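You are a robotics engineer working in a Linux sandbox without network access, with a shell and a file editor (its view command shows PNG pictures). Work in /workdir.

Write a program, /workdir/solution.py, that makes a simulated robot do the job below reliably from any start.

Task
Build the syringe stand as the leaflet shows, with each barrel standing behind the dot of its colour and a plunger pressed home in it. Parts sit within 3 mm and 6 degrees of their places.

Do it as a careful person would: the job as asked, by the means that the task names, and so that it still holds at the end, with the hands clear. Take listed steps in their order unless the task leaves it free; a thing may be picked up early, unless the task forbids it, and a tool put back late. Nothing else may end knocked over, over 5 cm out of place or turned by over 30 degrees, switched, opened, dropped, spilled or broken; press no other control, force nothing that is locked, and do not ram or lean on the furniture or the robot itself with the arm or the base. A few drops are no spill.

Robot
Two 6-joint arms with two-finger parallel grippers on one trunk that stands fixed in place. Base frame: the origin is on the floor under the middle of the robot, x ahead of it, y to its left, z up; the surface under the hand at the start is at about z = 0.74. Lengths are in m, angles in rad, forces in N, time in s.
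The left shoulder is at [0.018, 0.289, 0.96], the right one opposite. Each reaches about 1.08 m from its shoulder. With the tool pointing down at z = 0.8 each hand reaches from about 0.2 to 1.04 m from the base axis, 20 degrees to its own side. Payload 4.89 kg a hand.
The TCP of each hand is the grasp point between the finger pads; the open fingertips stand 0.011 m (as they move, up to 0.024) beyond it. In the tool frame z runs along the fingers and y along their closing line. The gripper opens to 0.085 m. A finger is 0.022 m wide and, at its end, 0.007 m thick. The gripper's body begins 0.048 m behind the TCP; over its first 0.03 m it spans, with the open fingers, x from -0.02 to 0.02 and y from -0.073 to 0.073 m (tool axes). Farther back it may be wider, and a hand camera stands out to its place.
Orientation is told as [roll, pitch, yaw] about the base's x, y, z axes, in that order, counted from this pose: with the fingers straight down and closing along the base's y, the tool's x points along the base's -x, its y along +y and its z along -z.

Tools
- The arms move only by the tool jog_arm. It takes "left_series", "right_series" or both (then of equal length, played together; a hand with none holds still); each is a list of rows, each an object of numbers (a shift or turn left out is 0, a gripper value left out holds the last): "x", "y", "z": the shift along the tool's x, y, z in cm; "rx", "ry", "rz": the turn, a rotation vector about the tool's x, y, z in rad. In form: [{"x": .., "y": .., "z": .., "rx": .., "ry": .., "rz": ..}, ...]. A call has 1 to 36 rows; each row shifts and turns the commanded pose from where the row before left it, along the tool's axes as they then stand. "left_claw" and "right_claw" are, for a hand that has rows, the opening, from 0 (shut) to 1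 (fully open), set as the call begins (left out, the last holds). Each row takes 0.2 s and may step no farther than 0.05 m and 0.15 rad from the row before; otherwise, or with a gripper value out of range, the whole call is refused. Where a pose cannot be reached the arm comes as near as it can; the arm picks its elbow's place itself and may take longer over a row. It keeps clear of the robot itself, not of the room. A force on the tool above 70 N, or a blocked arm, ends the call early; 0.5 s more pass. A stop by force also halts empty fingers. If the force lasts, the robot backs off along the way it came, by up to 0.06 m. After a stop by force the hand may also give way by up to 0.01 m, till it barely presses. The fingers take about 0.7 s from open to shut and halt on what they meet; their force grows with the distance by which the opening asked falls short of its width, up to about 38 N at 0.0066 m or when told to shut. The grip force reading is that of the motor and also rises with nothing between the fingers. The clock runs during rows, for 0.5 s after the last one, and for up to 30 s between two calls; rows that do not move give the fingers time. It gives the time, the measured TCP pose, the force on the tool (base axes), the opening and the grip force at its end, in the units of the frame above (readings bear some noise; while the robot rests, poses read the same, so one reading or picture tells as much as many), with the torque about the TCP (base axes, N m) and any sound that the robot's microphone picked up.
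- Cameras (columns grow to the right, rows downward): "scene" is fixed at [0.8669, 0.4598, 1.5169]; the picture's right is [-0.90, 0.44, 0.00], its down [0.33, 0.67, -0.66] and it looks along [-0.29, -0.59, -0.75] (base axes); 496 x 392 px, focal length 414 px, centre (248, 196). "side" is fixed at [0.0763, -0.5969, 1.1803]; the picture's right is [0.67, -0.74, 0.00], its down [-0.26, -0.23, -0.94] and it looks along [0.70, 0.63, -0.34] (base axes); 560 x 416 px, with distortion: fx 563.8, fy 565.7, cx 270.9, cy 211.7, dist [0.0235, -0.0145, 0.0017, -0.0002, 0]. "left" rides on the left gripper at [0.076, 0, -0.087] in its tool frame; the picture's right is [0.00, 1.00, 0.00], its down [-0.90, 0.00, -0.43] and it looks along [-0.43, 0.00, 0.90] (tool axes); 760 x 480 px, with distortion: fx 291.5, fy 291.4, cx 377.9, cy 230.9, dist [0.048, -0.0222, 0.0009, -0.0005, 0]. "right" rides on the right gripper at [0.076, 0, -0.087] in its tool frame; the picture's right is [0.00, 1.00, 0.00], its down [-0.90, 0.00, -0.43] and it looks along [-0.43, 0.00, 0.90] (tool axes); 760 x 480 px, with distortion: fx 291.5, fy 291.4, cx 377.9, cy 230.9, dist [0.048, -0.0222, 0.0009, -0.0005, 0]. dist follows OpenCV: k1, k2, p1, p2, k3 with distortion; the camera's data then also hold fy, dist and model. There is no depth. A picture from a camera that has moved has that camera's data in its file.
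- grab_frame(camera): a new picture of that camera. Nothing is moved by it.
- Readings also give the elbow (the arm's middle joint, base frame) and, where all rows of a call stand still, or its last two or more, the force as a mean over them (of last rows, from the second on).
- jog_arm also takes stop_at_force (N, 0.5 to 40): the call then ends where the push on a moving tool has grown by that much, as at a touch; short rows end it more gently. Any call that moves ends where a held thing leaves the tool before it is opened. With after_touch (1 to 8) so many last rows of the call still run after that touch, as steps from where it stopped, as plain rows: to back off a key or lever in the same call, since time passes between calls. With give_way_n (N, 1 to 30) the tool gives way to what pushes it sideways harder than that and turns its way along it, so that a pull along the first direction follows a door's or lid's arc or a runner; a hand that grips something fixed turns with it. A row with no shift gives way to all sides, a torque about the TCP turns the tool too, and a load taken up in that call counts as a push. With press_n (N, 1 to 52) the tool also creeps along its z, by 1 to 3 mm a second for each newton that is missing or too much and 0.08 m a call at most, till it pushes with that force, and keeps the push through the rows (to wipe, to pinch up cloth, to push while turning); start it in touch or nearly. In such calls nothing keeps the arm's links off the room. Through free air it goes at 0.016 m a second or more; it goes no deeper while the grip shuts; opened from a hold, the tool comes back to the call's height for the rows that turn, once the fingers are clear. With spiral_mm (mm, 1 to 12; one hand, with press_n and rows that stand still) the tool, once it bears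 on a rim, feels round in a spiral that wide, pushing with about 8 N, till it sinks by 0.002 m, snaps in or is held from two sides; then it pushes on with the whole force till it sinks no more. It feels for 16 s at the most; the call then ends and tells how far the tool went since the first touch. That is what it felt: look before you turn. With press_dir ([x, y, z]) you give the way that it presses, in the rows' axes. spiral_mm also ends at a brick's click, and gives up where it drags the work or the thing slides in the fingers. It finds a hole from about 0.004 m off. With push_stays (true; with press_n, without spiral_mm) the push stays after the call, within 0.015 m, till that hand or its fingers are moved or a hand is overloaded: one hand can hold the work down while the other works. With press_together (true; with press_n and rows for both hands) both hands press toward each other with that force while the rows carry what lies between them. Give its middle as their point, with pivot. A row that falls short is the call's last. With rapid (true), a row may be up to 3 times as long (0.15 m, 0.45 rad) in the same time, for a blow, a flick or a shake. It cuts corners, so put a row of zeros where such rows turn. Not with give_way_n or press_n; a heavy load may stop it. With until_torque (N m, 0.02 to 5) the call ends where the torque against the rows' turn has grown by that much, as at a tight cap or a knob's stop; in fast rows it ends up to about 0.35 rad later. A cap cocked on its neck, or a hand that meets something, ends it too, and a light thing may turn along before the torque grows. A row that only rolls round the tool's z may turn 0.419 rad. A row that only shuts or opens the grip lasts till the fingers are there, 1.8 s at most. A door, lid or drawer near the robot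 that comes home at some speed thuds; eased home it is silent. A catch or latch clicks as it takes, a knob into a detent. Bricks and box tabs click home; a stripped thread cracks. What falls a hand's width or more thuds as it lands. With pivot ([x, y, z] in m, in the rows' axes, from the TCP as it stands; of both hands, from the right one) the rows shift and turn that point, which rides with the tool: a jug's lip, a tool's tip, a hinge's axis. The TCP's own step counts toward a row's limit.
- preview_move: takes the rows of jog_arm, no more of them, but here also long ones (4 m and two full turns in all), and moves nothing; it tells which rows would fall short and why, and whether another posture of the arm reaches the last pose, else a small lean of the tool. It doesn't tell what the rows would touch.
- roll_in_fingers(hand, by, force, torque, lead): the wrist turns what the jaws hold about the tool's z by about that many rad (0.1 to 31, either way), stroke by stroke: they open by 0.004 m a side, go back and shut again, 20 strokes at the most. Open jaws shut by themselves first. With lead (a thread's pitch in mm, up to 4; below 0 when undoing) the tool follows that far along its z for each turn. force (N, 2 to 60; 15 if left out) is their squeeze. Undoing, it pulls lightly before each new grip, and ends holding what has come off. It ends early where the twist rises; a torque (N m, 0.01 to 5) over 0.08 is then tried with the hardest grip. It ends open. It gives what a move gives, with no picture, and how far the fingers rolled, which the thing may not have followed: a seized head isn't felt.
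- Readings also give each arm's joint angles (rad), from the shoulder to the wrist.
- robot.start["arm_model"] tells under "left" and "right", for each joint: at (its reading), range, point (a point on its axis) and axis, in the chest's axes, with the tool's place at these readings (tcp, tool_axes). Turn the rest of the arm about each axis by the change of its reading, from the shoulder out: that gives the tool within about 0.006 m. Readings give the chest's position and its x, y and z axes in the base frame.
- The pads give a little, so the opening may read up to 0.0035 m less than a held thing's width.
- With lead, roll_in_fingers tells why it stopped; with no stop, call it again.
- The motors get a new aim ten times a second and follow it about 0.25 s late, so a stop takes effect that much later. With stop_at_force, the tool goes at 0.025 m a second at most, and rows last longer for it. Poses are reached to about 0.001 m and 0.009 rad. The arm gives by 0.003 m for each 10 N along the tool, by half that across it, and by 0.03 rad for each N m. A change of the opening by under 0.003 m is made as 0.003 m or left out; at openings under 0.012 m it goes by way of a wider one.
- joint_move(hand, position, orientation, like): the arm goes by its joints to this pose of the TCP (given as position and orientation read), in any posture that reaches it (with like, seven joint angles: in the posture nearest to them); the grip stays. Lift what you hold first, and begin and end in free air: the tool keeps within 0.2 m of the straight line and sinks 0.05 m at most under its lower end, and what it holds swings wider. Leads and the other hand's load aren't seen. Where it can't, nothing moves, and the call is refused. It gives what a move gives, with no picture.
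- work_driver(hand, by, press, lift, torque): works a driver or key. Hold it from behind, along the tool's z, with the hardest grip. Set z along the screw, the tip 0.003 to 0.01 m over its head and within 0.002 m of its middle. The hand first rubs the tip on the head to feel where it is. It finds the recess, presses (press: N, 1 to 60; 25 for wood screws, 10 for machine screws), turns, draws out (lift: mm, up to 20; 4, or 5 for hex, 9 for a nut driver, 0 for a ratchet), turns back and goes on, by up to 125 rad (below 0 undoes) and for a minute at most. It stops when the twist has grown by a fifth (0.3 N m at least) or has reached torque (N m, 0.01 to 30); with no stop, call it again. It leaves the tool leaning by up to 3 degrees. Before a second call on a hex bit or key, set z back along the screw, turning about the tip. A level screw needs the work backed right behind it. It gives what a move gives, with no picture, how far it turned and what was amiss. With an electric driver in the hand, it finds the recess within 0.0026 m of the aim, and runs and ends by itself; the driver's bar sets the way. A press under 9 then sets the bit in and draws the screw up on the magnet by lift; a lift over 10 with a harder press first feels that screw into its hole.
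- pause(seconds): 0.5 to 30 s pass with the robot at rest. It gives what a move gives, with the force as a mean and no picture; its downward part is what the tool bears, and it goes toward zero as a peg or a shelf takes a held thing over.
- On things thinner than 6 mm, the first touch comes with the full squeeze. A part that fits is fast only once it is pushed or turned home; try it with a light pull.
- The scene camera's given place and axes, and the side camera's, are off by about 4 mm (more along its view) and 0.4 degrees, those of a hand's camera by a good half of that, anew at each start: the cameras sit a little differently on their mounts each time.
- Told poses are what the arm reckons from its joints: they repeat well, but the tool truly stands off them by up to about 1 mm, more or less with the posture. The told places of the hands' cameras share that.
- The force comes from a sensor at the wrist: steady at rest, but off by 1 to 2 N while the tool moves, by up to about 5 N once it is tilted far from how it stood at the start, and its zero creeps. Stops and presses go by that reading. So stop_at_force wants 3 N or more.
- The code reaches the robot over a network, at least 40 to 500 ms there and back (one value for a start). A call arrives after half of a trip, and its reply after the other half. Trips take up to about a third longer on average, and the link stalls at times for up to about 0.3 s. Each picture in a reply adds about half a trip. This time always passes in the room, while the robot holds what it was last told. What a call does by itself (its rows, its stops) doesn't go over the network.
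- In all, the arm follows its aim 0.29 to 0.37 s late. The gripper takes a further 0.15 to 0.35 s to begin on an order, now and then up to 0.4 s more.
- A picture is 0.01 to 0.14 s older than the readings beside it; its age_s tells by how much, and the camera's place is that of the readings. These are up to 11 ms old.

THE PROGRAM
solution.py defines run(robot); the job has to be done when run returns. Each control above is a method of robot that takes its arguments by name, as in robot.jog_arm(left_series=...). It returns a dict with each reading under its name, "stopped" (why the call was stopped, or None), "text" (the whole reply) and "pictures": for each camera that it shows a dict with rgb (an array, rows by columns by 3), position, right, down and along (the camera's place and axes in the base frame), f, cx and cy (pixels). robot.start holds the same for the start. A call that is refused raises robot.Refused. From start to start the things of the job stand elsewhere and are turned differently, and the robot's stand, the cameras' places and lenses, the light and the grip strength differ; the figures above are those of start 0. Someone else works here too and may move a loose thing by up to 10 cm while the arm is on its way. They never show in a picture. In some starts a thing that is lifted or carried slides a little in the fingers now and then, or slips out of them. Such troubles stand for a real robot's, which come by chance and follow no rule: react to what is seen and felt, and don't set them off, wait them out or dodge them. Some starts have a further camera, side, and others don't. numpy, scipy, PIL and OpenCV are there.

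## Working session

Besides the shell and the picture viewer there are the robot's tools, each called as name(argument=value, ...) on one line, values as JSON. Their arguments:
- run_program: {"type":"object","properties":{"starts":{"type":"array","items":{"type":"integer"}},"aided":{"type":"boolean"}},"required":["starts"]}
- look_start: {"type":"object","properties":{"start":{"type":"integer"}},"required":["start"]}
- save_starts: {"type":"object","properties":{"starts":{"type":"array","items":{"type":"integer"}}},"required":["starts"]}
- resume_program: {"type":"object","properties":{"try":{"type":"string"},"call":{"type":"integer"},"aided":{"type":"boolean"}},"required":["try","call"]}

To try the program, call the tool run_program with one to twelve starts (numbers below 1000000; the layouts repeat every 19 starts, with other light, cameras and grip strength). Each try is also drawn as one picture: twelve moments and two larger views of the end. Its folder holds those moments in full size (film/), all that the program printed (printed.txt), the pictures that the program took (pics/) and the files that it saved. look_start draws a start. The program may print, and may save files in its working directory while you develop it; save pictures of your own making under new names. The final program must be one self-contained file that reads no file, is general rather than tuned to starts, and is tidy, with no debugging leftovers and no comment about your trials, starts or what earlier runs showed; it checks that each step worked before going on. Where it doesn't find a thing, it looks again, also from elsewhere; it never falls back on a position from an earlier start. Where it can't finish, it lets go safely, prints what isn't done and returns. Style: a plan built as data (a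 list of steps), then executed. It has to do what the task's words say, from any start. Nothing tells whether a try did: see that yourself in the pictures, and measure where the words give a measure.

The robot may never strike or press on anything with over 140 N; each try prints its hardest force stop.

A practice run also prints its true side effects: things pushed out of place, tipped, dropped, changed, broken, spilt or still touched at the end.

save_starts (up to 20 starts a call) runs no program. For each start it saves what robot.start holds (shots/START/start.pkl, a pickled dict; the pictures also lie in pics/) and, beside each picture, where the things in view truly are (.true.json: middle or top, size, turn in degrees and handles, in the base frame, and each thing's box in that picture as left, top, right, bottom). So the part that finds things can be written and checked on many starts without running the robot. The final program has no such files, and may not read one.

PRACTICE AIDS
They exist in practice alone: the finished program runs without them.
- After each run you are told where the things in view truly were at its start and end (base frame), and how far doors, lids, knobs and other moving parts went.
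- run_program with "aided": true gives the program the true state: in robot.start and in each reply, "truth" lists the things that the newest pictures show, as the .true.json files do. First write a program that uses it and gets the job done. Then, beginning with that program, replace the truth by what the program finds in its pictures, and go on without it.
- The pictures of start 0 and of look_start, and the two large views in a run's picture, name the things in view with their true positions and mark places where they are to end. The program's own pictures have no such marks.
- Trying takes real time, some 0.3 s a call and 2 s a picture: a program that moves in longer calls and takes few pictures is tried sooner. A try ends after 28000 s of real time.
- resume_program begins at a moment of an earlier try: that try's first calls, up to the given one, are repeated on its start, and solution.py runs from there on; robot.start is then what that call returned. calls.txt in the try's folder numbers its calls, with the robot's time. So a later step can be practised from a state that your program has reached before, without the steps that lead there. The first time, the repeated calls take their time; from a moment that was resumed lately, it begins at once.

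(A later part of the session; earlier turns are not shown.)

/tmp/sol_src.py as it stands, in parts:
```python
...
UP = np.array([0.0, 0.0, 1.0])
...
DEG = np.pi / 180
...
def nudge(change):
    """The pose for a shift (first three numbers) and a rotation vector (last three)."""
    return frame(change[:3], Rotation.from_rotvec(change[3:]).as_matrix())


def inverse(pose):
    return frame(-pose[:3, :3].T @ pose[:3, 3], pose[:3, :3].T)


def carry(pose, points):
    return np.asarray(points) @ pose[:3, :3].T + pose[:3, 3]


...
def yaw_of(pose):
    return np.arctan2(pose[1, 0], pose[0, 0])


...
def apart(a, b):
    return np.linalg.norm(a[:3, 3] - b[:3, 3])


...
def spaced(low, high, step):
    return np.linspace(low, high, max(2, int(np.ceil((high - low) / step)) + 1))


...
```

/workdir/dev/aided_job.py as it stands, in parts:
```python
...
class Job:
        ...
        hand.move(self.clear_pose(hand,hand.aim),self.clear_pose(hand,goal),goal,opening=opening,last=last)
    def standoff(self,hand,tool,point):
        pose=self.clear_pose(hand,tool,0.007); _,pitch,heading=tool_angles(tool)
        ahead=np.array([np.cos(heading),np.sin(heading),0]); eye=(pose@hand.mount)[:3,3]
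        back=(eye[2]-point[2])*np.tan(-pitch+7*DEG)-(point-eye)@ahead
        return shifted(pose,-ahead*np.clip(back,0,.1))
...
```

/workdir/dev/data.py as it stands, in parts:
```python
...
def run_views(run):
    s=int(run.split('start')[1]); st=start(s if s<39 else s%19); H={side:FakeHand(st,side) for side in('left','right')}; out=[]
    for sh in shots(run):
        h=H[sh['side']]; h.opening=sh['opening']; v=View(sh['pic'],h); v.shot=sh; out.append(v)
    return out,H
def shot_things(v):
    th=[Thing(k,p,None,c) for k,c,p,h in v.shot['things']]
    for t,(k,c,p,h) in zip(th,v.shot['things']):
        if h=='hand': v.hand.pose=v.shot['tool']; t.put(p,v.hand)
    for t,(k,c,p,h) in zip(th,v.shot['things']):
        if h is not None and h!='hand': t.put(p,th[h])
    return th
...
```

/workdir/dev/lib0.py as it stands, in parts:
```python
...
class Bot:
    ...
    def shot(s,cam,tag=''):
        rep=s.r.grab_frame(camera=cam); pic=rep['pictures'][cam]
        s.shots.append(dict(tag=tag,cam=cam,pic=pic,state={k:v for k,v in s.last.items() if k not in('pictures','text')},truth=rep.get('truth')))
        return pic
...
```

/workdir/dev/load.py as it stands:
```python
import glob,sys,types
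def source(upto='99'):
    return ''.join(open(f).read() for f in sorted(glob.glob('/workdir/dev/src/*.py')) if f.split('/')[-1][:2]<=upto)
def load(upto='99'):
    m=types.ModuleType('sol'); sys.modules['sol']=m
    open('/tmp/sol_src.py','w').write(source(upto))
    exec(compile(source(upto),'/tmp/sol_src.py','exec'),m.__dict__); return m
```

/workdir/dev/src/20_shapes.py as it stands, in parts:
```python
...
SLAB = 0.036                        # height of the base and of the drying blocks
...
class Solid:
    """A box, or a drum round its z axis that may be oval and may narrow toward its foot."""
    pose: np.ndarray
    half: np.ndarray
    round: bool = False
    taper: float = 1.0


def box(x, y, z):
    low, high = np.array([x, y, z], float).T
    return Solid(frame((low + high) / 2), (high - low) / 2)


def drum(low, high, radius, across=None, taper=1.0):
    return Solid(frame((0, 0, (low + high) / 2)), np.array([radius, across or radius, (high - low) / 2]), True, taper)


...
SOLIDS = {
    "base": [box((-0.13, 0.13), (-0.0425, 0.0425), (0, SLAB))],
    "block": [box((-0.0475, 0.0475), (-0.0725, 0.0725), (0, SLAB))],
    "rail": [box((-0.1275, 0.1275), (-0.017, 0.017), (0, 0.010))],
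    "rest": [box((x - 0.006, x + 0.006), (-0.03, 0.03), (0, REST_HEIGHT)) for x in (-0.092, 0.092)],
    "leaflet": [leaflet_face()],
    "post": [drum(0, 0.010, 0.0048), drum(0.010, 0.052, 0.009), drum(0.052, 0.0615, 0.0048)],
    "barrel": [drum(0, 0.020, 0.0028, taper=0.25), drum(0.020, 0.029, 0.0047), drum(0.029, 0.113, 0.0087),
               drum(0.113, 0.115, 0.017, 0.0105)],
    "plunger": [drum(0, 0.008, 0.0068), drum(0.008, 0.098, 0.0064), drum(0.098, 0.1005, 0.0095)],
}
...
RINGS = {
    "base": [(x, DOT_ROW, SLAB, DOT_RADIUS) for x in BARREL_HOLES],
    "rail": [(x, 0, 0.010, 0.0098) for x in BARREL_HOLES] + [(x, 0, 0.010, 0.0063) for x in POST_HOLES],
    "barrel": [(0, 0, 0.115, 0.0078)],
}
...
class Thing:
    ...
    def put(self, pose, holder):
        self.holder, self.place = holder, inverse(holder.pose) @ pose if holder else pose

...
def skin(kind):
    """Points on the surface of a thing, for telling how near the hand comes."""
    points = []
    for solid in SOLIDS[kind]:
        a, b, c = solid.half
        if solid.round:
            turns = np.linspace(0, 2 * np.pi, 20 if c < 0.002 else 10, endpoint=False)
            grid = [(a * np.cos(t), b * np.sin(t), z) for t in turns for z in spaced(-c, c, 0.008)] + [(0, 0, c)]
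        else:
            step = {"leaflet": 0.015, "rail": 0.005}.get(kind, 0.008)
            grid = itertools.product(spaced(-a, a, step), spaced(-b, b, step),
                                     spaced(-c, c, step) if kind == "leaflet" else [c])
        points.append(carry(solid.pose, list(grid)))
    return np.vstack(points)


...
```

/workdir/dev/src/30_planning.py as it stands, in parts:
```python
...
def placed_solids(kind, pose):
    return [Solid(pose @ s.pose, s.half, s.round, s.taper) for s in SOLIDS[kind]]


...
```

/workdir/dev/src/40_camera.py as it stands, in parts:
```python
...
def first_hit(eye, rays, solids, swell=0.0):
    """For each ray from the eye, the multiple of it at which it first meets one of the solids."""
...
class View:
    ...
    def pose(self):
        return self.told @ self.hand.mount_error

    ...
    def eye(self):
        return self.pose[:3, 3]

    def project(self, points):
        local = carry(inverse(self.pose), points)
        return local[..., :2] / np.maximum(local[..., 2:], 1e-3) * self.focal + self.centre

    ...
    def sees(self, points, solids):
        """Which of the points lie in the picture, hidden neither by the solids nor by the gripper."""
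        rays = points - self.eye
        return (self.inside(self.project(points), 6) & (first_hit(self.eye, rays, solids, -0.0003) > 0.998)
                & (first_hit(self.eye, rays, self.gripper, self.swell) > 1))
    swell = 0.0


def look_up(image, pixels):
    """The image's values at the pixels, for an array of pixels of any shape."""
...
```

View /workdir/view/a.png

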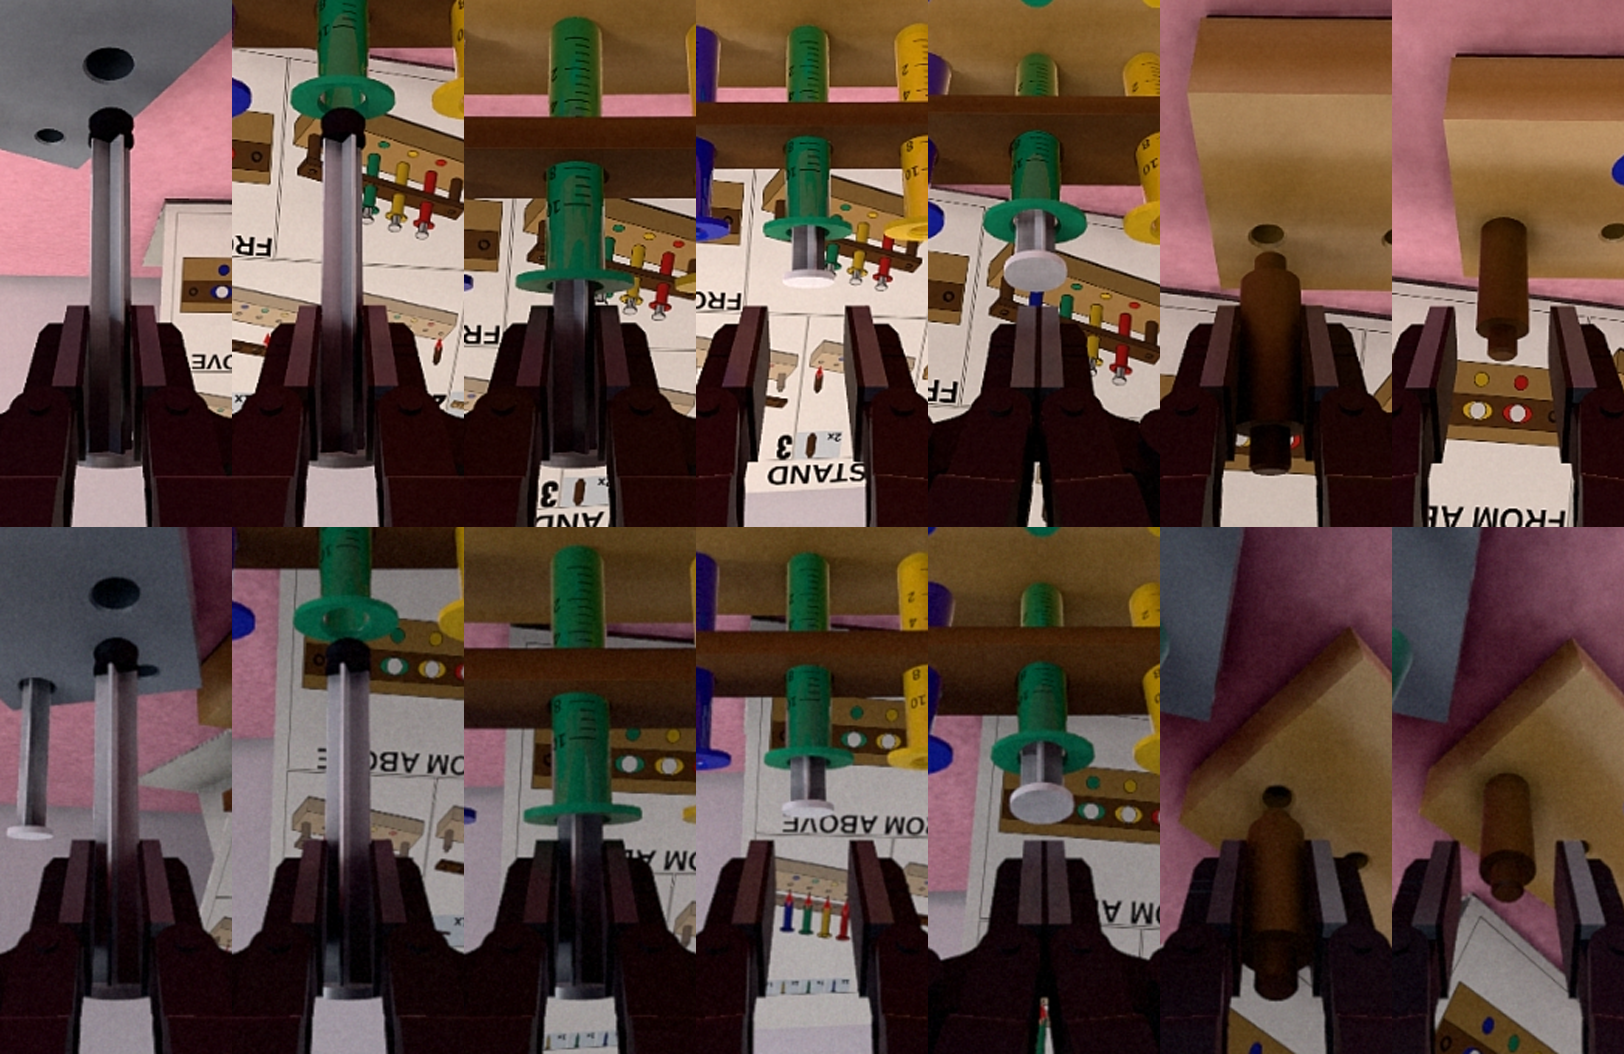

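```bash
cd /workdir && python - <<'EOF'
s=open('dev/src/20_shapes.py').read()
s=s.replace('''    """A box, or a drum round its z axis that may be oval and may narrow toward its foot."""''','''    """A box, or a drum round its z axis that may be oval and may widen toward its top."""''')
s=s.replace("    taper: float = 1.0","    flare: float = 1.0").replace("across=None, taper=1.0","across=None, flare=1.0").replace("True, taper)","True, flare)")
s=s.replace("drum(0, 0.020, 0.0028, taper=0.25)","drum(0, 0.020, 0.0007, flare=4)")
s=s.replace('''    "plunger": [drum(0, 0.008, 0.0068), drum(0.008, 0.098, 0.0064), drum(0.098, 0.1005, 0.0095)],''',
'''    "plunger": [drum(0, 0.008, 0.0068), box((-0.0062, 0.0062), (-0.0007, 0.0007), (0.008, 0.098)),
                box((-0.0007, 0.0007), (-0.0062, 0.0062), (0.008, 0.098)), drum(0.098, 0.1005, 0.0095)],''')
s=s.replace('''spaced(-c, c, step) if kind == "leaflet" else [c])''','''spaced(-c, c, step) if c > SLAB else [c])''')
open('dev/src/20_shapes.py','w').write(s)
s=open('dev/src/30_planning.py').read()
s=s.replace("s.round, s.taper)","s.round, s.flare)")
open('dev/src/30_planning.py','w').write(s)
s=open('dev/src/40_camera.py').read()
s=s.replace("self.gripper, self.swell) > 1))\n    swell = 0.0\n","self.gripper) > 1))\n")
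open('dev/src/40_camera.py','w').write(s)
EOF
cat > dev/src/45_fit.py <<'EOF'
# ---------------------------------------------------------------------------------------------------- fitting edges

RODS = ("post", "barrel", "plunger")
CLEAR_EDGE = 0.08                   # change of colour per pixel, as a share of the brightness
MOUNT_SPREAD = np.array([0.003] * 3 + [0.3 * DEG] * 3)


def circle(centre, radius, across):
    turns = np.linspace(0, 2 * np.pi, max(12, int((radius + across) / 0.0006)), endpoint=False)
    cos, sin = np.cos(turns), np.sin(turns)
    return np.c_[radius * cos, across * sin, 0 * cos] + centre, np.c_[-radius * sin, across * cos, 0 * cos]


def line(start, end, step):
    count = max(1, int(np.linalg.norm(end - start) / step))
    return start + np.outer((np.arange(count) + 0.5) / count, end - start), np.tile(end - start, (count, 1))


@lru_cache(None)
def creases(kind):
    """Points on the fixed edges of a thing, and their directions. Edges that lie in the table's shade are left out."""
    edges = [circle((x, y, z), radius, radius) for x, y, z, radius in RINGS.get(kind, ())]
    for solid in SOLIDS[kind]:
        a, b, c = solid.half
        if solid.round:
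            edges += [circle(carry(solid.pose, (0, 0, z)), a * k, b * k) for z, k in ((-c, 1), (c, solid.flare))]
            continue
        corners = carry(solid.pose, np.array(list(itertools.product((-a, a), (-b, b), (-c, c)))))
        for first, second in itertools.combinations(range(8), 2):
            start, end = corners[first], corners[second]
            shaded = kind in ("base", "block", "rest") and max(start[2], end[2]) < 0.001
            if first ^ second in (1, 2, 4) and np.linalg.norm(end - start) > 0.007 and not shaded:
                edges.append(line(start, end, 0.012 if kind == "leaflet" else 0.004))
    return tuple(np.vstack(column) for column in zip(*edges))


def outline(thing, eye):
    """The edges that the thing shows to the eye, were nothing in the way. Of round parts only the silhouette counts."""
    local_eye, edges = carry(inverse(thing.pose), eye), [creases(thing.kind)]
    for solid in SOLIDS[thing.kind]:
        radius, _, half = solid.half
        if solid.round and half > 0.002:
            for side in (-1, 1):
                turn = np.arctan2(local_eye[1], local_eye[0]) + side * np.arccos(min(1, radius / np.hypot(*local_eye[:2])))
                out = radius * np.array([np.cos(turn), np.sin(turn), 0])
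                edges.append(line(*carry(solid.pose, [out - half * UP, out * solid.flare + half * UP]), 0.003))
    points, directions = (np.vstack(column) for column in zip(*edges))
    if thing.kind in RODS:
        across = np.cross(points - local_eye, directions)
        across *= 0.0008 / np.linalg.norm(across, axis=1, keepdims=True)
        free = [np.isinf(first_hit(local_eye, points + k * across - local_eye, SOLIDS[thing.kind])) for k in (-1, 1)]
        points, directions = points[free[0] | free[1]], directions[free[0] | free[1]]
    return carry(thing.pose, points), directions @ thing.pose[:3, :3].T


def edge_samples(view, group, scene, offsets):
    """For the visible edge points of a group of things: the points, how their pixels move across the edge when they
    move in space, and the change of colour at these offsets (pixels) across the edge."""
    points, directions = (np.vstack(column) for column in zip(*(outline(thing, view.eye) for thing in group)))
    seen = view.sees(points, [s for thing in scene for s in placed_solids(thing.kind, thing.pose)])
    points, directions = points[seen], directions[seen]
    pixels = view.project(points)
    motion = np.stack([view.project(points + 1e-5 * axis) - pixels for axis in np.eye(3)], axis=2) / 1e-5
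    along = np.einsum("npk,nk->np", motion, directions)
    along /= np.linalg.norm(along, axis=1, keepdims=True) + 1e-12
    across = along[:, ::-1] * (-1, 1)
    spots = pixels[:, None] + np.r_[offsets[0] - [1, 0.5], offsets, offsets[-1] + [0.5, 1]][:, None] * across[:, None]
    colours = sum(look_up(view.rgb, spots + k * along[:, None]) for k in (-1, 0, 1)) / 3
    change = np.linalg.norm(colours[:, 4:] - colours[:, :-4], axis=2) / 2
    brightness = colours.mean(axis=2)
    return points, np.einsum("np,npk->nk", across, motion), change, change / (brightness[:, 2:-2] + 25)


def leverage(points, slopes, pivot):
    """How far the edge pixels move for each of the six motions about the pivot."""
    return np.hstack([slopes @ pivot[:3, :3], np.cross(points - pivot[:3, 3], slopes) @ pivot[:3, :3]])


def nearest_edges(change, contrast, offsets):
    """The offset and the contrast of the edge that each point most likely belongs to."""
    peak = (change[:, 1:-1] >= change[:, :-2]) & (change[:, 1:-1] > change[:, 2:])
    merit = peak * np.minimum(contrast[:, 1:-1], 2 * CLEAR_EDGE) * np.exp(-(offsets[1:-1] / offsets[-1]) ** 2)
    rows, best = np.arange(len(change)), merit.argmax(axis=1) + 1
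    before, at, after = (change[rows, best + k] for k in (-1, 0, 1))
    fine = np.clip((after - before) / (2 * (2 * at - before - after) + 1e-9), -0.5, 0.5)
    return offsets[best] + 0.5 * fine, contrast[rows, best] * peak.any(axis=1)


def fit(views, group, scene, pivot, spread, calibrate=False):
    """Moves the first thing of the group, with all that rides on it, until the group's edges lie on those of the
    pictures. The spread tells how far it may be off in each motion about the pivot. With calibrate the camera's seat
    on the hand is fitted too. Gives the share of the edge points that were found, and their number."""
    thing, hand, first_pose = group[0], views[0].hand, group[0].pose
    spread = np.r_[spread, MOUNT_SPREAD] if calibrate else np.array(spread)
    moved, chance = np.zeros(len(spread)), np.random.default_rng(0)
    for reach, scatter in ((20, 1.0), (8, 0.3), (3.5, 0), (2.5, 0), (2, 0), (2, 0)):
        offsets = np.arange(-reach, reach + 0.1, 0.5)
        samples = [edge_samples(view, group, scene, offsets) for view in views]
        here = pivot @ nudge(moved[:6])
        lever = np.vstack([np.hstack([leverage(points, slopes, here), -leverage(points, slopes, view.pose)])
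                           for view, (points, slopes, _, _) in zip(views, samples)])[:, :len(spread)] * spread
        change, contrast = (np.vstack([sample[k] for sample in samples]) for k in (2, 3))
        if len(lever) < 12:
            return 0.0, len(lever)
        prior = moved / np.maximum(spread, 1e-12)
        if scatter:
            trials = chance.normal(size=(3000, len(spread))) * scatter * chance.uniform(0, 1.3, (3000, 1))
            merit = cv2.GaussianBlur(np.float32(np.minimum(contrast / CLEAR_EDGE, 1.5)), (0, 0), 3 * scatter + 1, sigmaY=0.01)
            columns = np.clip(np.rint(2 * (trials @ lever.T + reach)), 0, len(offsets) - 1).astype(int)
            scores = merit[np.arange(len(lever)), columns].mean(axis=1) - 0.003 * ((trials + prior) ** 2).sum(axis=1)
            step = trials[scores.argmax()]
        else:
            found, clearness = nearest_edges(change, contrast, offsets)
            step = np.zeros(len(spread))
            for _ in range(5):
                weights = np.minimum(clearness / CLEAR_EDGE, 1) ** 2 / (1 + ((found - lever @ step) / (0.25 * reach)) ** 2) ** 2
                weighted = lever.T * weights
                step = np.linalg.solve(weighted @ lever + np.eye(len(spread)), weighted @ found - prior)
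        moved += step * spread
        thing.put(pivot @ nudge(moved[:6]) @ inverse(pivot) @ first_pose, thing.holder)
        if calibrate:
            hand.mount_error = nudge(moved[6:])
    fit.last = (found - lever @ step, clearness, samples)
    return float(np.mean((np.abs(found - lever @ step) < 1) & (clearness > CLEAR_EDGE / 2))), len(lever)


EOF
cat >> dev/data.py <<'EOF'
def draw(v,group,scene,z=2,crop=True):
    im=cv2.resize(v.rgb.clip(0,255).astype(np.uint8),None,fx=z,fy=z,interpolation=cv2.INTER_CUBIC)
    off=np.arange(-2,2.1,.5); p,sl,ch,co=edge_samples(v,group,scene,off); f,c=nearest_edges(ch,co,off); px=v.project(p)
    for (x,y),ff,cc in zip(px,f,c):
        cv2.circle(im,(int(((x+.5)*z-.5)*16),int(((y+.5)*z-.5)*16)),12,(0,255,0) if abs(ff)<1 and cc>CLEAR_EDGE/2 else (255,255,0) if cc<=CLEAR_EDGE/2 else (255,0,0),-1,cv2.LINE_AA,4)
    if crop and len(px):
        a=(px.min(0)-12).clip(0).astype(int)*z; b=(px.max(0)+12).astype(int)*z; im=im[a[1]:b[1],a[0]:b[0]]
    return im
def sheet(ims,name='a',W=1600):
    rows=[[]]
    for im in ims:
        if sum(i.shape[1] for i in rows[-1])+im.shape[1]>W and rows[-1]: rows.append([])
        rows[-1].append(im[:,:W])
    out=[]
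    for r in rows:
        h=max(i.shape[0] for i in r); x=np.hstack([np.pad(i,((0,h-i.shape[0]),(0,0),(0,0))) for i in r]); out.append(np.pad(x,((0,0),(0,W-x.shape[1]),(0,0))))
    cv2.imwrite(f'/workdir/view/{name}.png',np.vstack(out)[...,::-1])
def LEVEL(mm,deg,z=.001): return np.array([mm/1e3,mm/1e3,z,0,0,deg*DEG])
def calibrated(run):
    V,H=run_views(run)
    for side in H:
        vs=[v for v in V if v.shot['tag']=='calib' and v.hand.side==side]; th=shot_things(vs[0]); b=th[0]; p0=b.pose
        q=fit(vs,[b],th,b.pose,LEVEL(3,1,.0007),calibrate=True); H[side].report=(q,np.round((b.pose-p0)[:3,3]*1e3,1),round((yaw_of(b.pose)-yaw_of(p0))/DEG,2))
    return V,H
def twist(P): return np.r_[P[:3,3]*1e3,Rotation.from_matrix(P[:3,:3]).as_rotvec()/DEG]
EOF
cat > dev/t_cal.py <<'EOF'
from data import *
import time
ims=[]
for s in range(4):
    t=time.time(); V,H=calibrated(f'011_start{s}')
    for side,h in H.items(): print(s,side,h.report,np.round(twist(h.mount_error),2),'%.1fs'%(time.time()-t))
    for v in V:
        if v.shot['tag']=='calib':
            th=shot_things(v); b=th[0]; p0=b.pose; q=fit([v],[b],th,b.pose,LEVEL(4,2)); print('   ',v.hand.side[0],'%.2f %d'%q,np.round(twist(inverse(p0)@b.pose)[[0,1,2,5]],1),end='')
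            if s in(1,3) and len(ims)<(3 if s==1 else 6): ims.append(draw(v,[b],th))
    print()
sheet(ims)
EOF
cd dev && python t_cal.py
```

```text
0 left ((0.9487719298245614, 1425), array([ 1.2,  0.9, -0.8]), np.float64(0.14)) [-1.7  -1.19 -3.74 -0.09 -0.29  0.15] 1.6s
0 right ((0.9520400858983536, 1397), array([ 1.6,  1. , -0.8]), np.float64(0.19)) [-0.84  0.83  1.81  0.02  0.06 -0.24] 1.6s
    r 0.85 294 [-0.7  1.6 -0.8  0.2]    r 1.00 276 [-0.7  1.8 -0.8  0.2]    r 1.00 266 [-0.6  1.8 -0.9  0.2]    r 0.99 294 [-0.7  1.6 -0.7  0.2]    r 0.94 267 [-0.6  1.7 -0.8  0.2]    l 0.95 294 [-0.7  1.4 -0.7  0.1]    l 1.00 267 [-0.7  1.4 -0.7  0.2]    l 0.89 294 [-0.8  1.3 -0.5  0.2]    l 0.97 276 [-0.6  1.5 -1.   0.1]    l 0.96 294 [-0.6  1.4 -0.9  0.1]
1 left ((0.9295373665480428, 1405), array([-1. ,  0.1, -0.2]), np.float64(0.06)) [-0.77  1.56 -0.17  0.07 -0.15 -0.02] 1.3s
1 right ((0.84375, 1440), array([-0.8, -1.5, -0.3]), np.float64(0.22)) [ 0.83 -0.13 -4.01  0.08  0.22 -0.  ] 1.3s
    r 0.82 294 [ 1.1 -0.9 -0.4  0.2]    r 0.83 294 [ 1.2 -1.2 -0.5  0.3]    r 0.78 294 [ 1.2 -1.3 -0.2  0.3]    r 0.93 294 [ 1.2 -1.3 -0.3  0.2]    r 0.82 264 [ 1.3 -1.2 -0.1  0.3]    l 0.93 294 [-0.2 -1.  -0.3  0. ]    l 1.00 255 [-0.5 -1.  -0.2  0.1]    l 0.84 294 [-0.4 -1.  -0.2  0. ]    l 0.96 268 [-0.6 -1.1  0.   0. ]    l 0.94 294 [-0.4 -1.  -0.1  0.1]
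2 left ((0.9743954480796586, 1406), array([-0. , -0.8, -0.7]), np.float64(-0.62)) [ 0.74  1.1   4.29  0.13 -0.05  0.12] 1.3s
2 right ((0.9805825242718447, 1442), array([ 1.9, -2.3,  0.3]), np.float64(-0.63)) [ 1.33  1.18 -1.78  0.22 -0.27  0.09] 1.3s
    r 0.98 294 [ 2.6  1.2  0.2 -0.6]    r 0.97 294 [ 2.7  1.2  0.4 -0.6]    r 0.97 294 [ 2.8  1.4 -0.1 -0.6]    r 0.99 294 [ 2.9  1.4  0.3 -0.7]    r 0.99 266 [ 2.7  1.2  0.2 -0.6]    l 0.99 294 [ 0.8 -0.2 -0.7 -0.6]    l 1.00 255 [ 0.6 -0.2 -0.5 -0.5]    l 0.91 294 [ 0.5 -0.1 -0.8 -0.5]    l 0.99 268 [ 0.9 -0.3 -0.7 -0.7]    l 0.99 294 [ 0.8 -0.3 -0.6 -0.6]
3 left ((0.9685938615274804, 1401), array([ 0.4,  1.7, -0.4]), np.float64(-0.5)) [-0.52  1.55 -0.71  0.07 -0.11 -0.27] 1.6s
3 right ((0.9842249657064472, 1458), array([-0.7,  1.1, -0.6]), np.float64(-0.34)) [-0.8  -1.07 -1.93  0.17  0.03 -0.  ] 1.6s
    r 0.98 294 [-1.1 -0.7 -0.5 -0.3]    r 0.97 295 [-1.  -0.8 -0.5 -0.4]    r 0.98 294 [-1.  -0.8 -0.6 -0.3]    r 0.99 282 [-0.7 -0.7 -0.6 -0.4]    r 1.00 293 [-1.1 -0.7 -0.5 -0.3]    l 0.96 294 [-1.7 -0.  -0.2 -0.5]    l 0.97 271 [-1.6  0.3 -0.4 -0.5]    l 0.97 271 [-1.7  0.2 -0.5 -0.5]    l 0.99 290 [-1.7  0.3 -0.6 -0.6]    l 0.99 275 [-1.7  0.3 -0.4 -0.6]
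```

View /workdir/view/a.png

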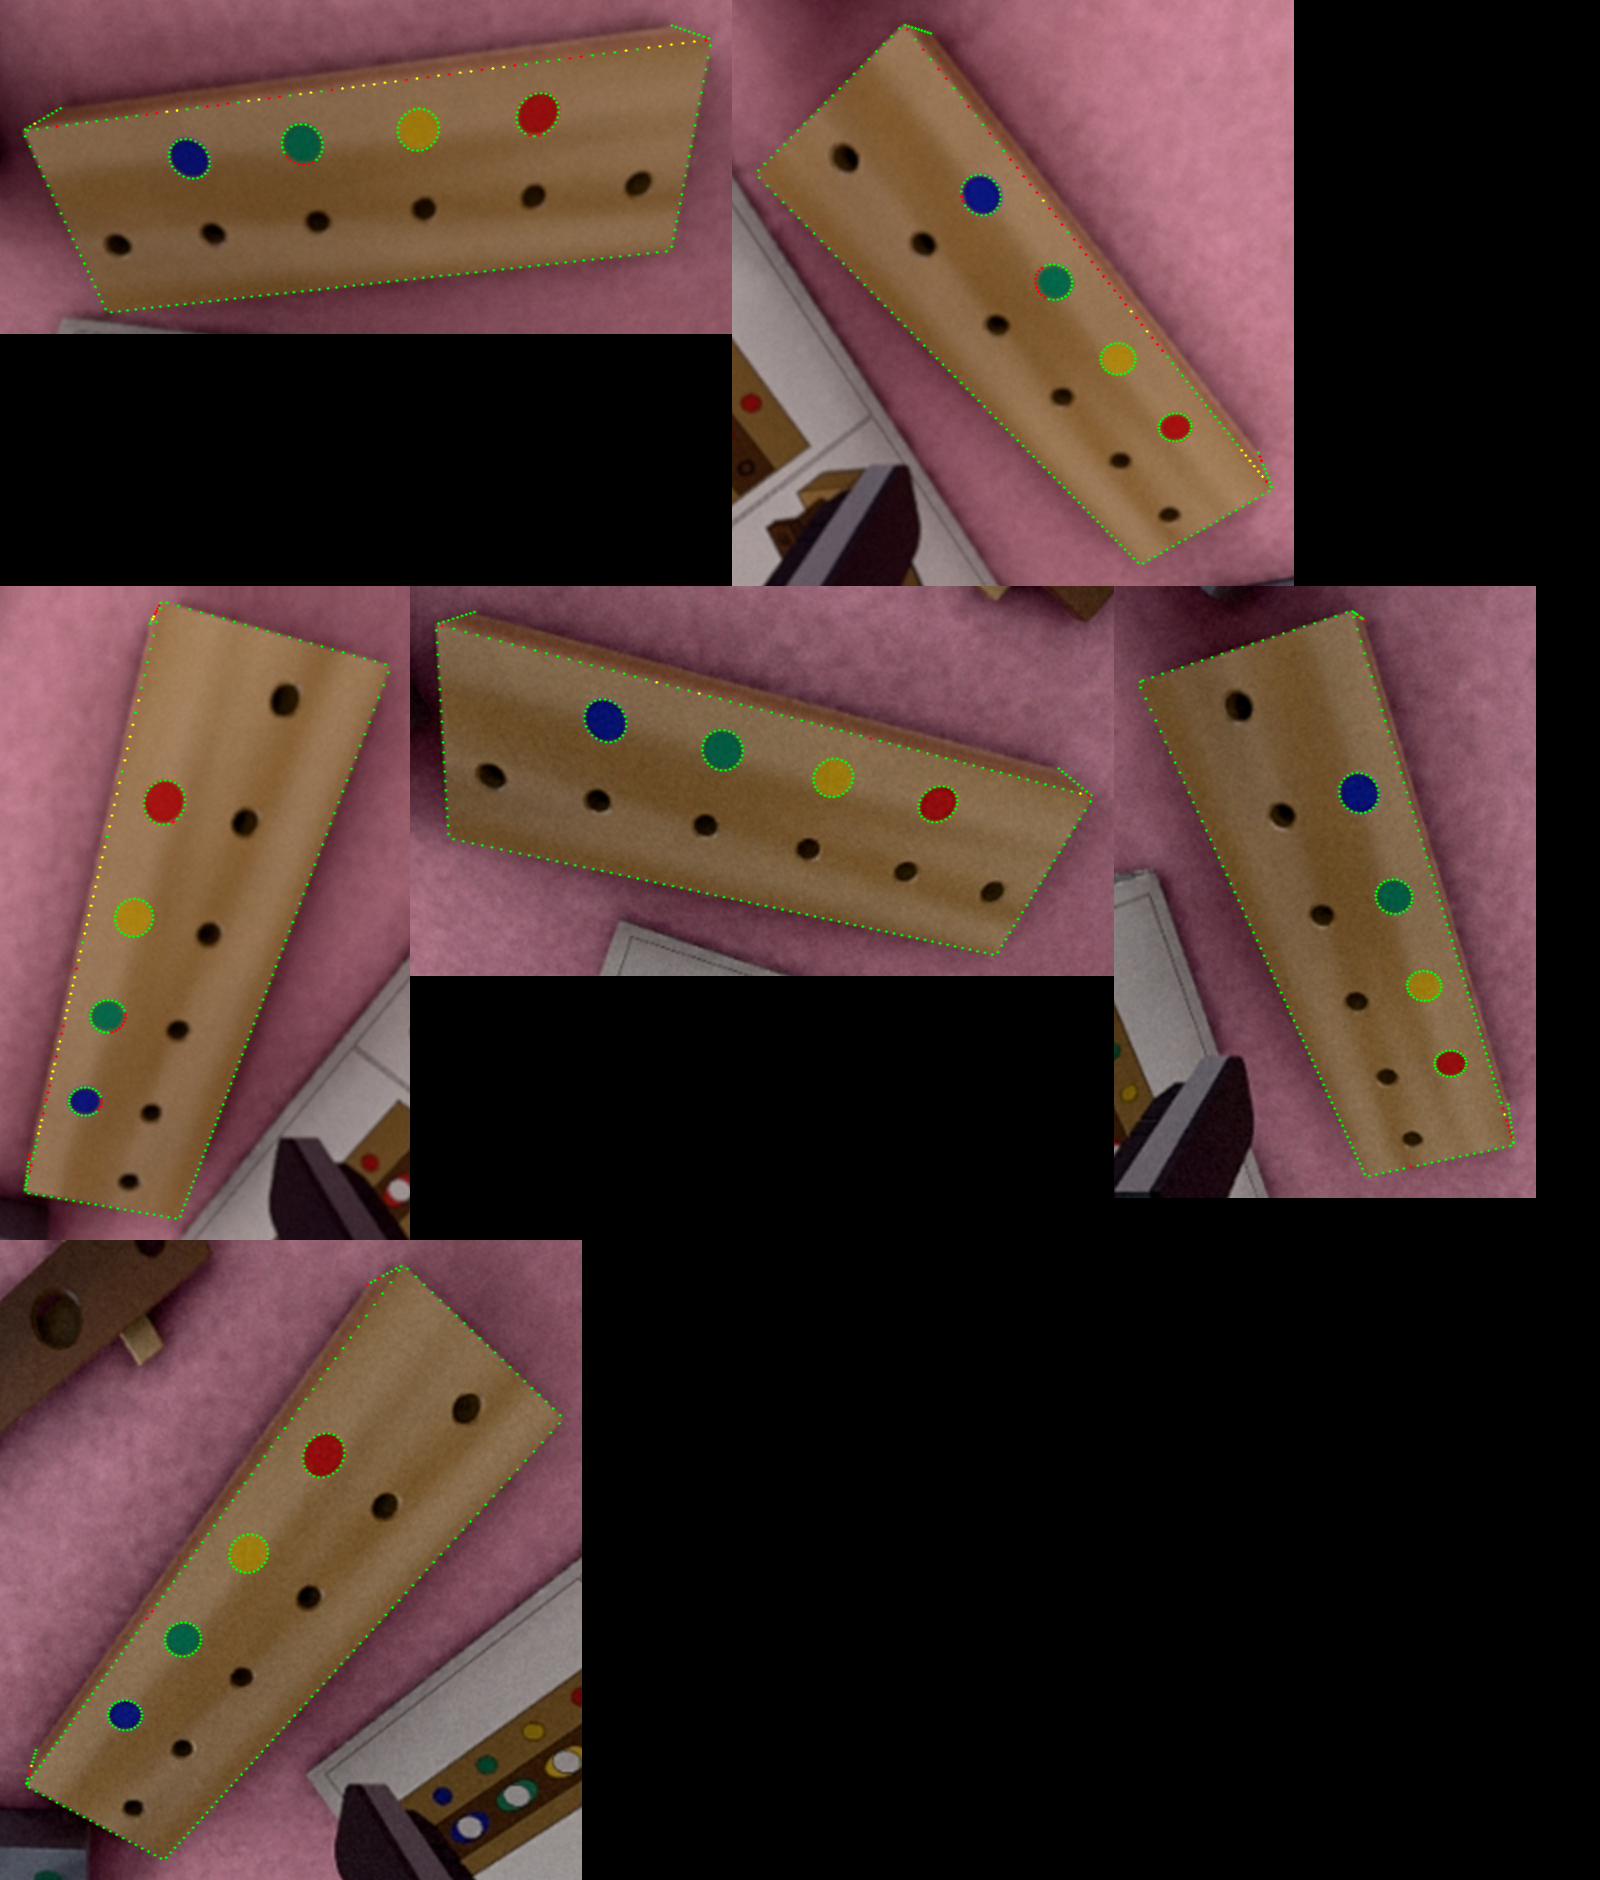

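```bash
cd /workdir/dev && cat > t_dim.py <<'EOF'
from data import *
from collections import defaultdict
R=defaultdict(list)
def collect(v,t,scene,keyf,run):
    off=np.arange(-2.5,2.6,.5); p,sl,ch,co=edge_samples(v,[t],scene,off); f,c=nearest_edges(ch,co,off)
    P=carry(inverse(t.pose),p); G=sl@t.pose[:3,:3]
    for a,g,ff,cc in zip(P,G,f,c):
        if cc>.06 and abs(ff)<2:
            for k,d in keyf(a): R[(t.kind,k)].append((g@d/1e3,ff,run))
X,Y,Z=np.eye(3)
def slab(hx,hy,h):
    def f(a):
        if abs(a[2]-h)<1e-5:
            if abs(abs(a[0])-hx)<1e-5: return [('x%+d'%np.sign(a[0]),X*np.sign(a[0]))]
            if abs(abs(a[1])-hy)<1e-5: return [('y%+d'%np.sign(a[1]),Y*np.sign(a[1]))]
            return None
        if a[2]<1e-5 and abs(abs(a[1])-hy)<1e-5: return [('ybottom',Y*np.sign(a[1]))]
        return []
    return f
def withrings(f,kind):
    def g(a):
        r=f(a)
        if r is not None: return r
        c=min(RINGS[kind],key=lambda c:abs(np.hypot(a[0]-c[0],a[1]-c[1])-c[3])); d=np.r_[a[:2]-c[:2],0]; d/=np.linalg.norm(d)
        return [('ring r %.4f'%c[3],d),('ring y %.4f'%c[3],Y),('ring x %.3f'%c[0],X)]
    return g
for s in range(4):
    V,H=calibrated(f'011_start{s}')
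    for v in V:
        th=shot_things(v); tag,step=v.shot['tag'],v.shot['step']
        if tag=='calib' or (step=='post' and tag in('carry','hover')):
            b=th[0]; fit([v],[b],th,b.pose,LEVEL(3,1,.0003)); collect(v,b,th,withrings(slab(.13,.0425,.036),'base'),s)
        if tag in('standoff','pre'):
            if step=='rail': b=th[1]; fit([v],[b],th,b.pose,LEVEL(3,1,.0003)); collect(v,b,th,withrings(slab(.1275,.017,.01),'rail'),s)
            else:
                b=min([t for t in th if t.kind=='block'],key=lambda t:apart(t.pose,v.shot['tool'])); fit([v],[b],th,b.pose,LEVEL(3,1,.0003)); collect(v,b,th,slab(.0475,.0725,.036),s)
for k in sorted(R):
    a=np.array(R[k]); print(k,len(a),'%.2f'%(a[:,0]@a[:,1]/(a[:,0]@a[:,0])),[round(float(b[:,0]@b[:,1]/(b[:,0]@b[:,0]+1e-9)),2) for b in (a[a[:,2]==s] for s in range(4))])
EOF
python t_dim.py
```

```text
('base', 'ring r 0.0080') 5700 -0.27 [-0.21, -0.3, -0.23, -0.35]
('base', 'ring x -0.023') 1456 0.02 [0.02, 0.01, 0.02, 0.03]
('base', 'ring x -0.069') 1389 0.02 [0.03, -0.03, 0.05, 0.02]
('base', 'ring x 0.023') 1451 -0.02 [-0.03, -0.06, 0.04, -0.03]
('base', 'ring x 0.069') 1404 -0.04 [-0.07, -0.06, 0.08, -0.1]
('base', 'ring y 0.0080') 5700 -0.05 [-0.01, -0.14, -0.04, -0.02]
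('base', 'x+1') 1081 -0.10 [-0.17, -0.07, -0.05, -0.11]
('base', 'x-1') 970 -0.06 [-0.11, -0.03, -0.03, -0.06]
('base', 'y+1') 3451 0.02 [-0.02, 0.04, 0.06, -0.01]
('base', 'y-1') 2918 0.19 [0.17, 0.49, 0.09, 0.11]
('block', 'x+1') 1903 -0.06 [-0.14, -0.03, 0.02, -0.09]
('block', 'x-1') 2069 -0.07 [-0.1, -0.05, -0.02, -0.1]
('block', 'y+1') 1069 -0.21 [-0.24, -0.07, -0.1, -0.34]
('block', 'y-1') 886 0.01 [-0.02, 0.03, 0.02, -0.01]
('rail', 'ring r 0.0063') 225 -0.27 [-0.26, -0.19, -0.48, -0.18]
('rail', 'ring r 0.0098') 992 -0.08 [-0.12, -0.02, -0.05, -0.13]
('rail', 'ring x -0.023') 249 0.37 [0.22, 0.52, 0.43, 0.27]
('rail', 'ring x -0.069') 237 0.30 [0.38, 0.13, 0.41, 0.18]
('rail', 'ring x -0.112') 87 -0.04 [-0.03, -0.1, -0.13, 0.14]
('rail', 'ring x 0.023') 255 -0.01 [-0.14, 0.07, -0.08, 0.06]
('rail', 'ring x 0.069') 251 -0.05 [-0.36, -0.21, -0.45, 0.23]
('rail', 'ring x 0.112') 138 -0.31 [-0.66, -0.57, -0.63, 0.34]
('rail', 'ring y 0.0063') 225 -0.07 [-0.05, -0.07, -0.04, -0.11]
('rail', 'ring y 0.0098') 992 -0.14 [-0.24, -0.02, -0.13, -0.18]
('rail', 'x+1') 56 -0.87 [-1.23, -1.3, -1.36, -0.27]
('rail', 'x-1') 40 -0.32 [-0.1, -0.09, -0.28, -1.32]
('rail', 'y+1') 474 -0.07 [-0.12, 0.04, -0.11, -0.11]
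('rail', 'y-1') 480 -0.16 [-0.17, -0.01, -0.29, -0.13]
```

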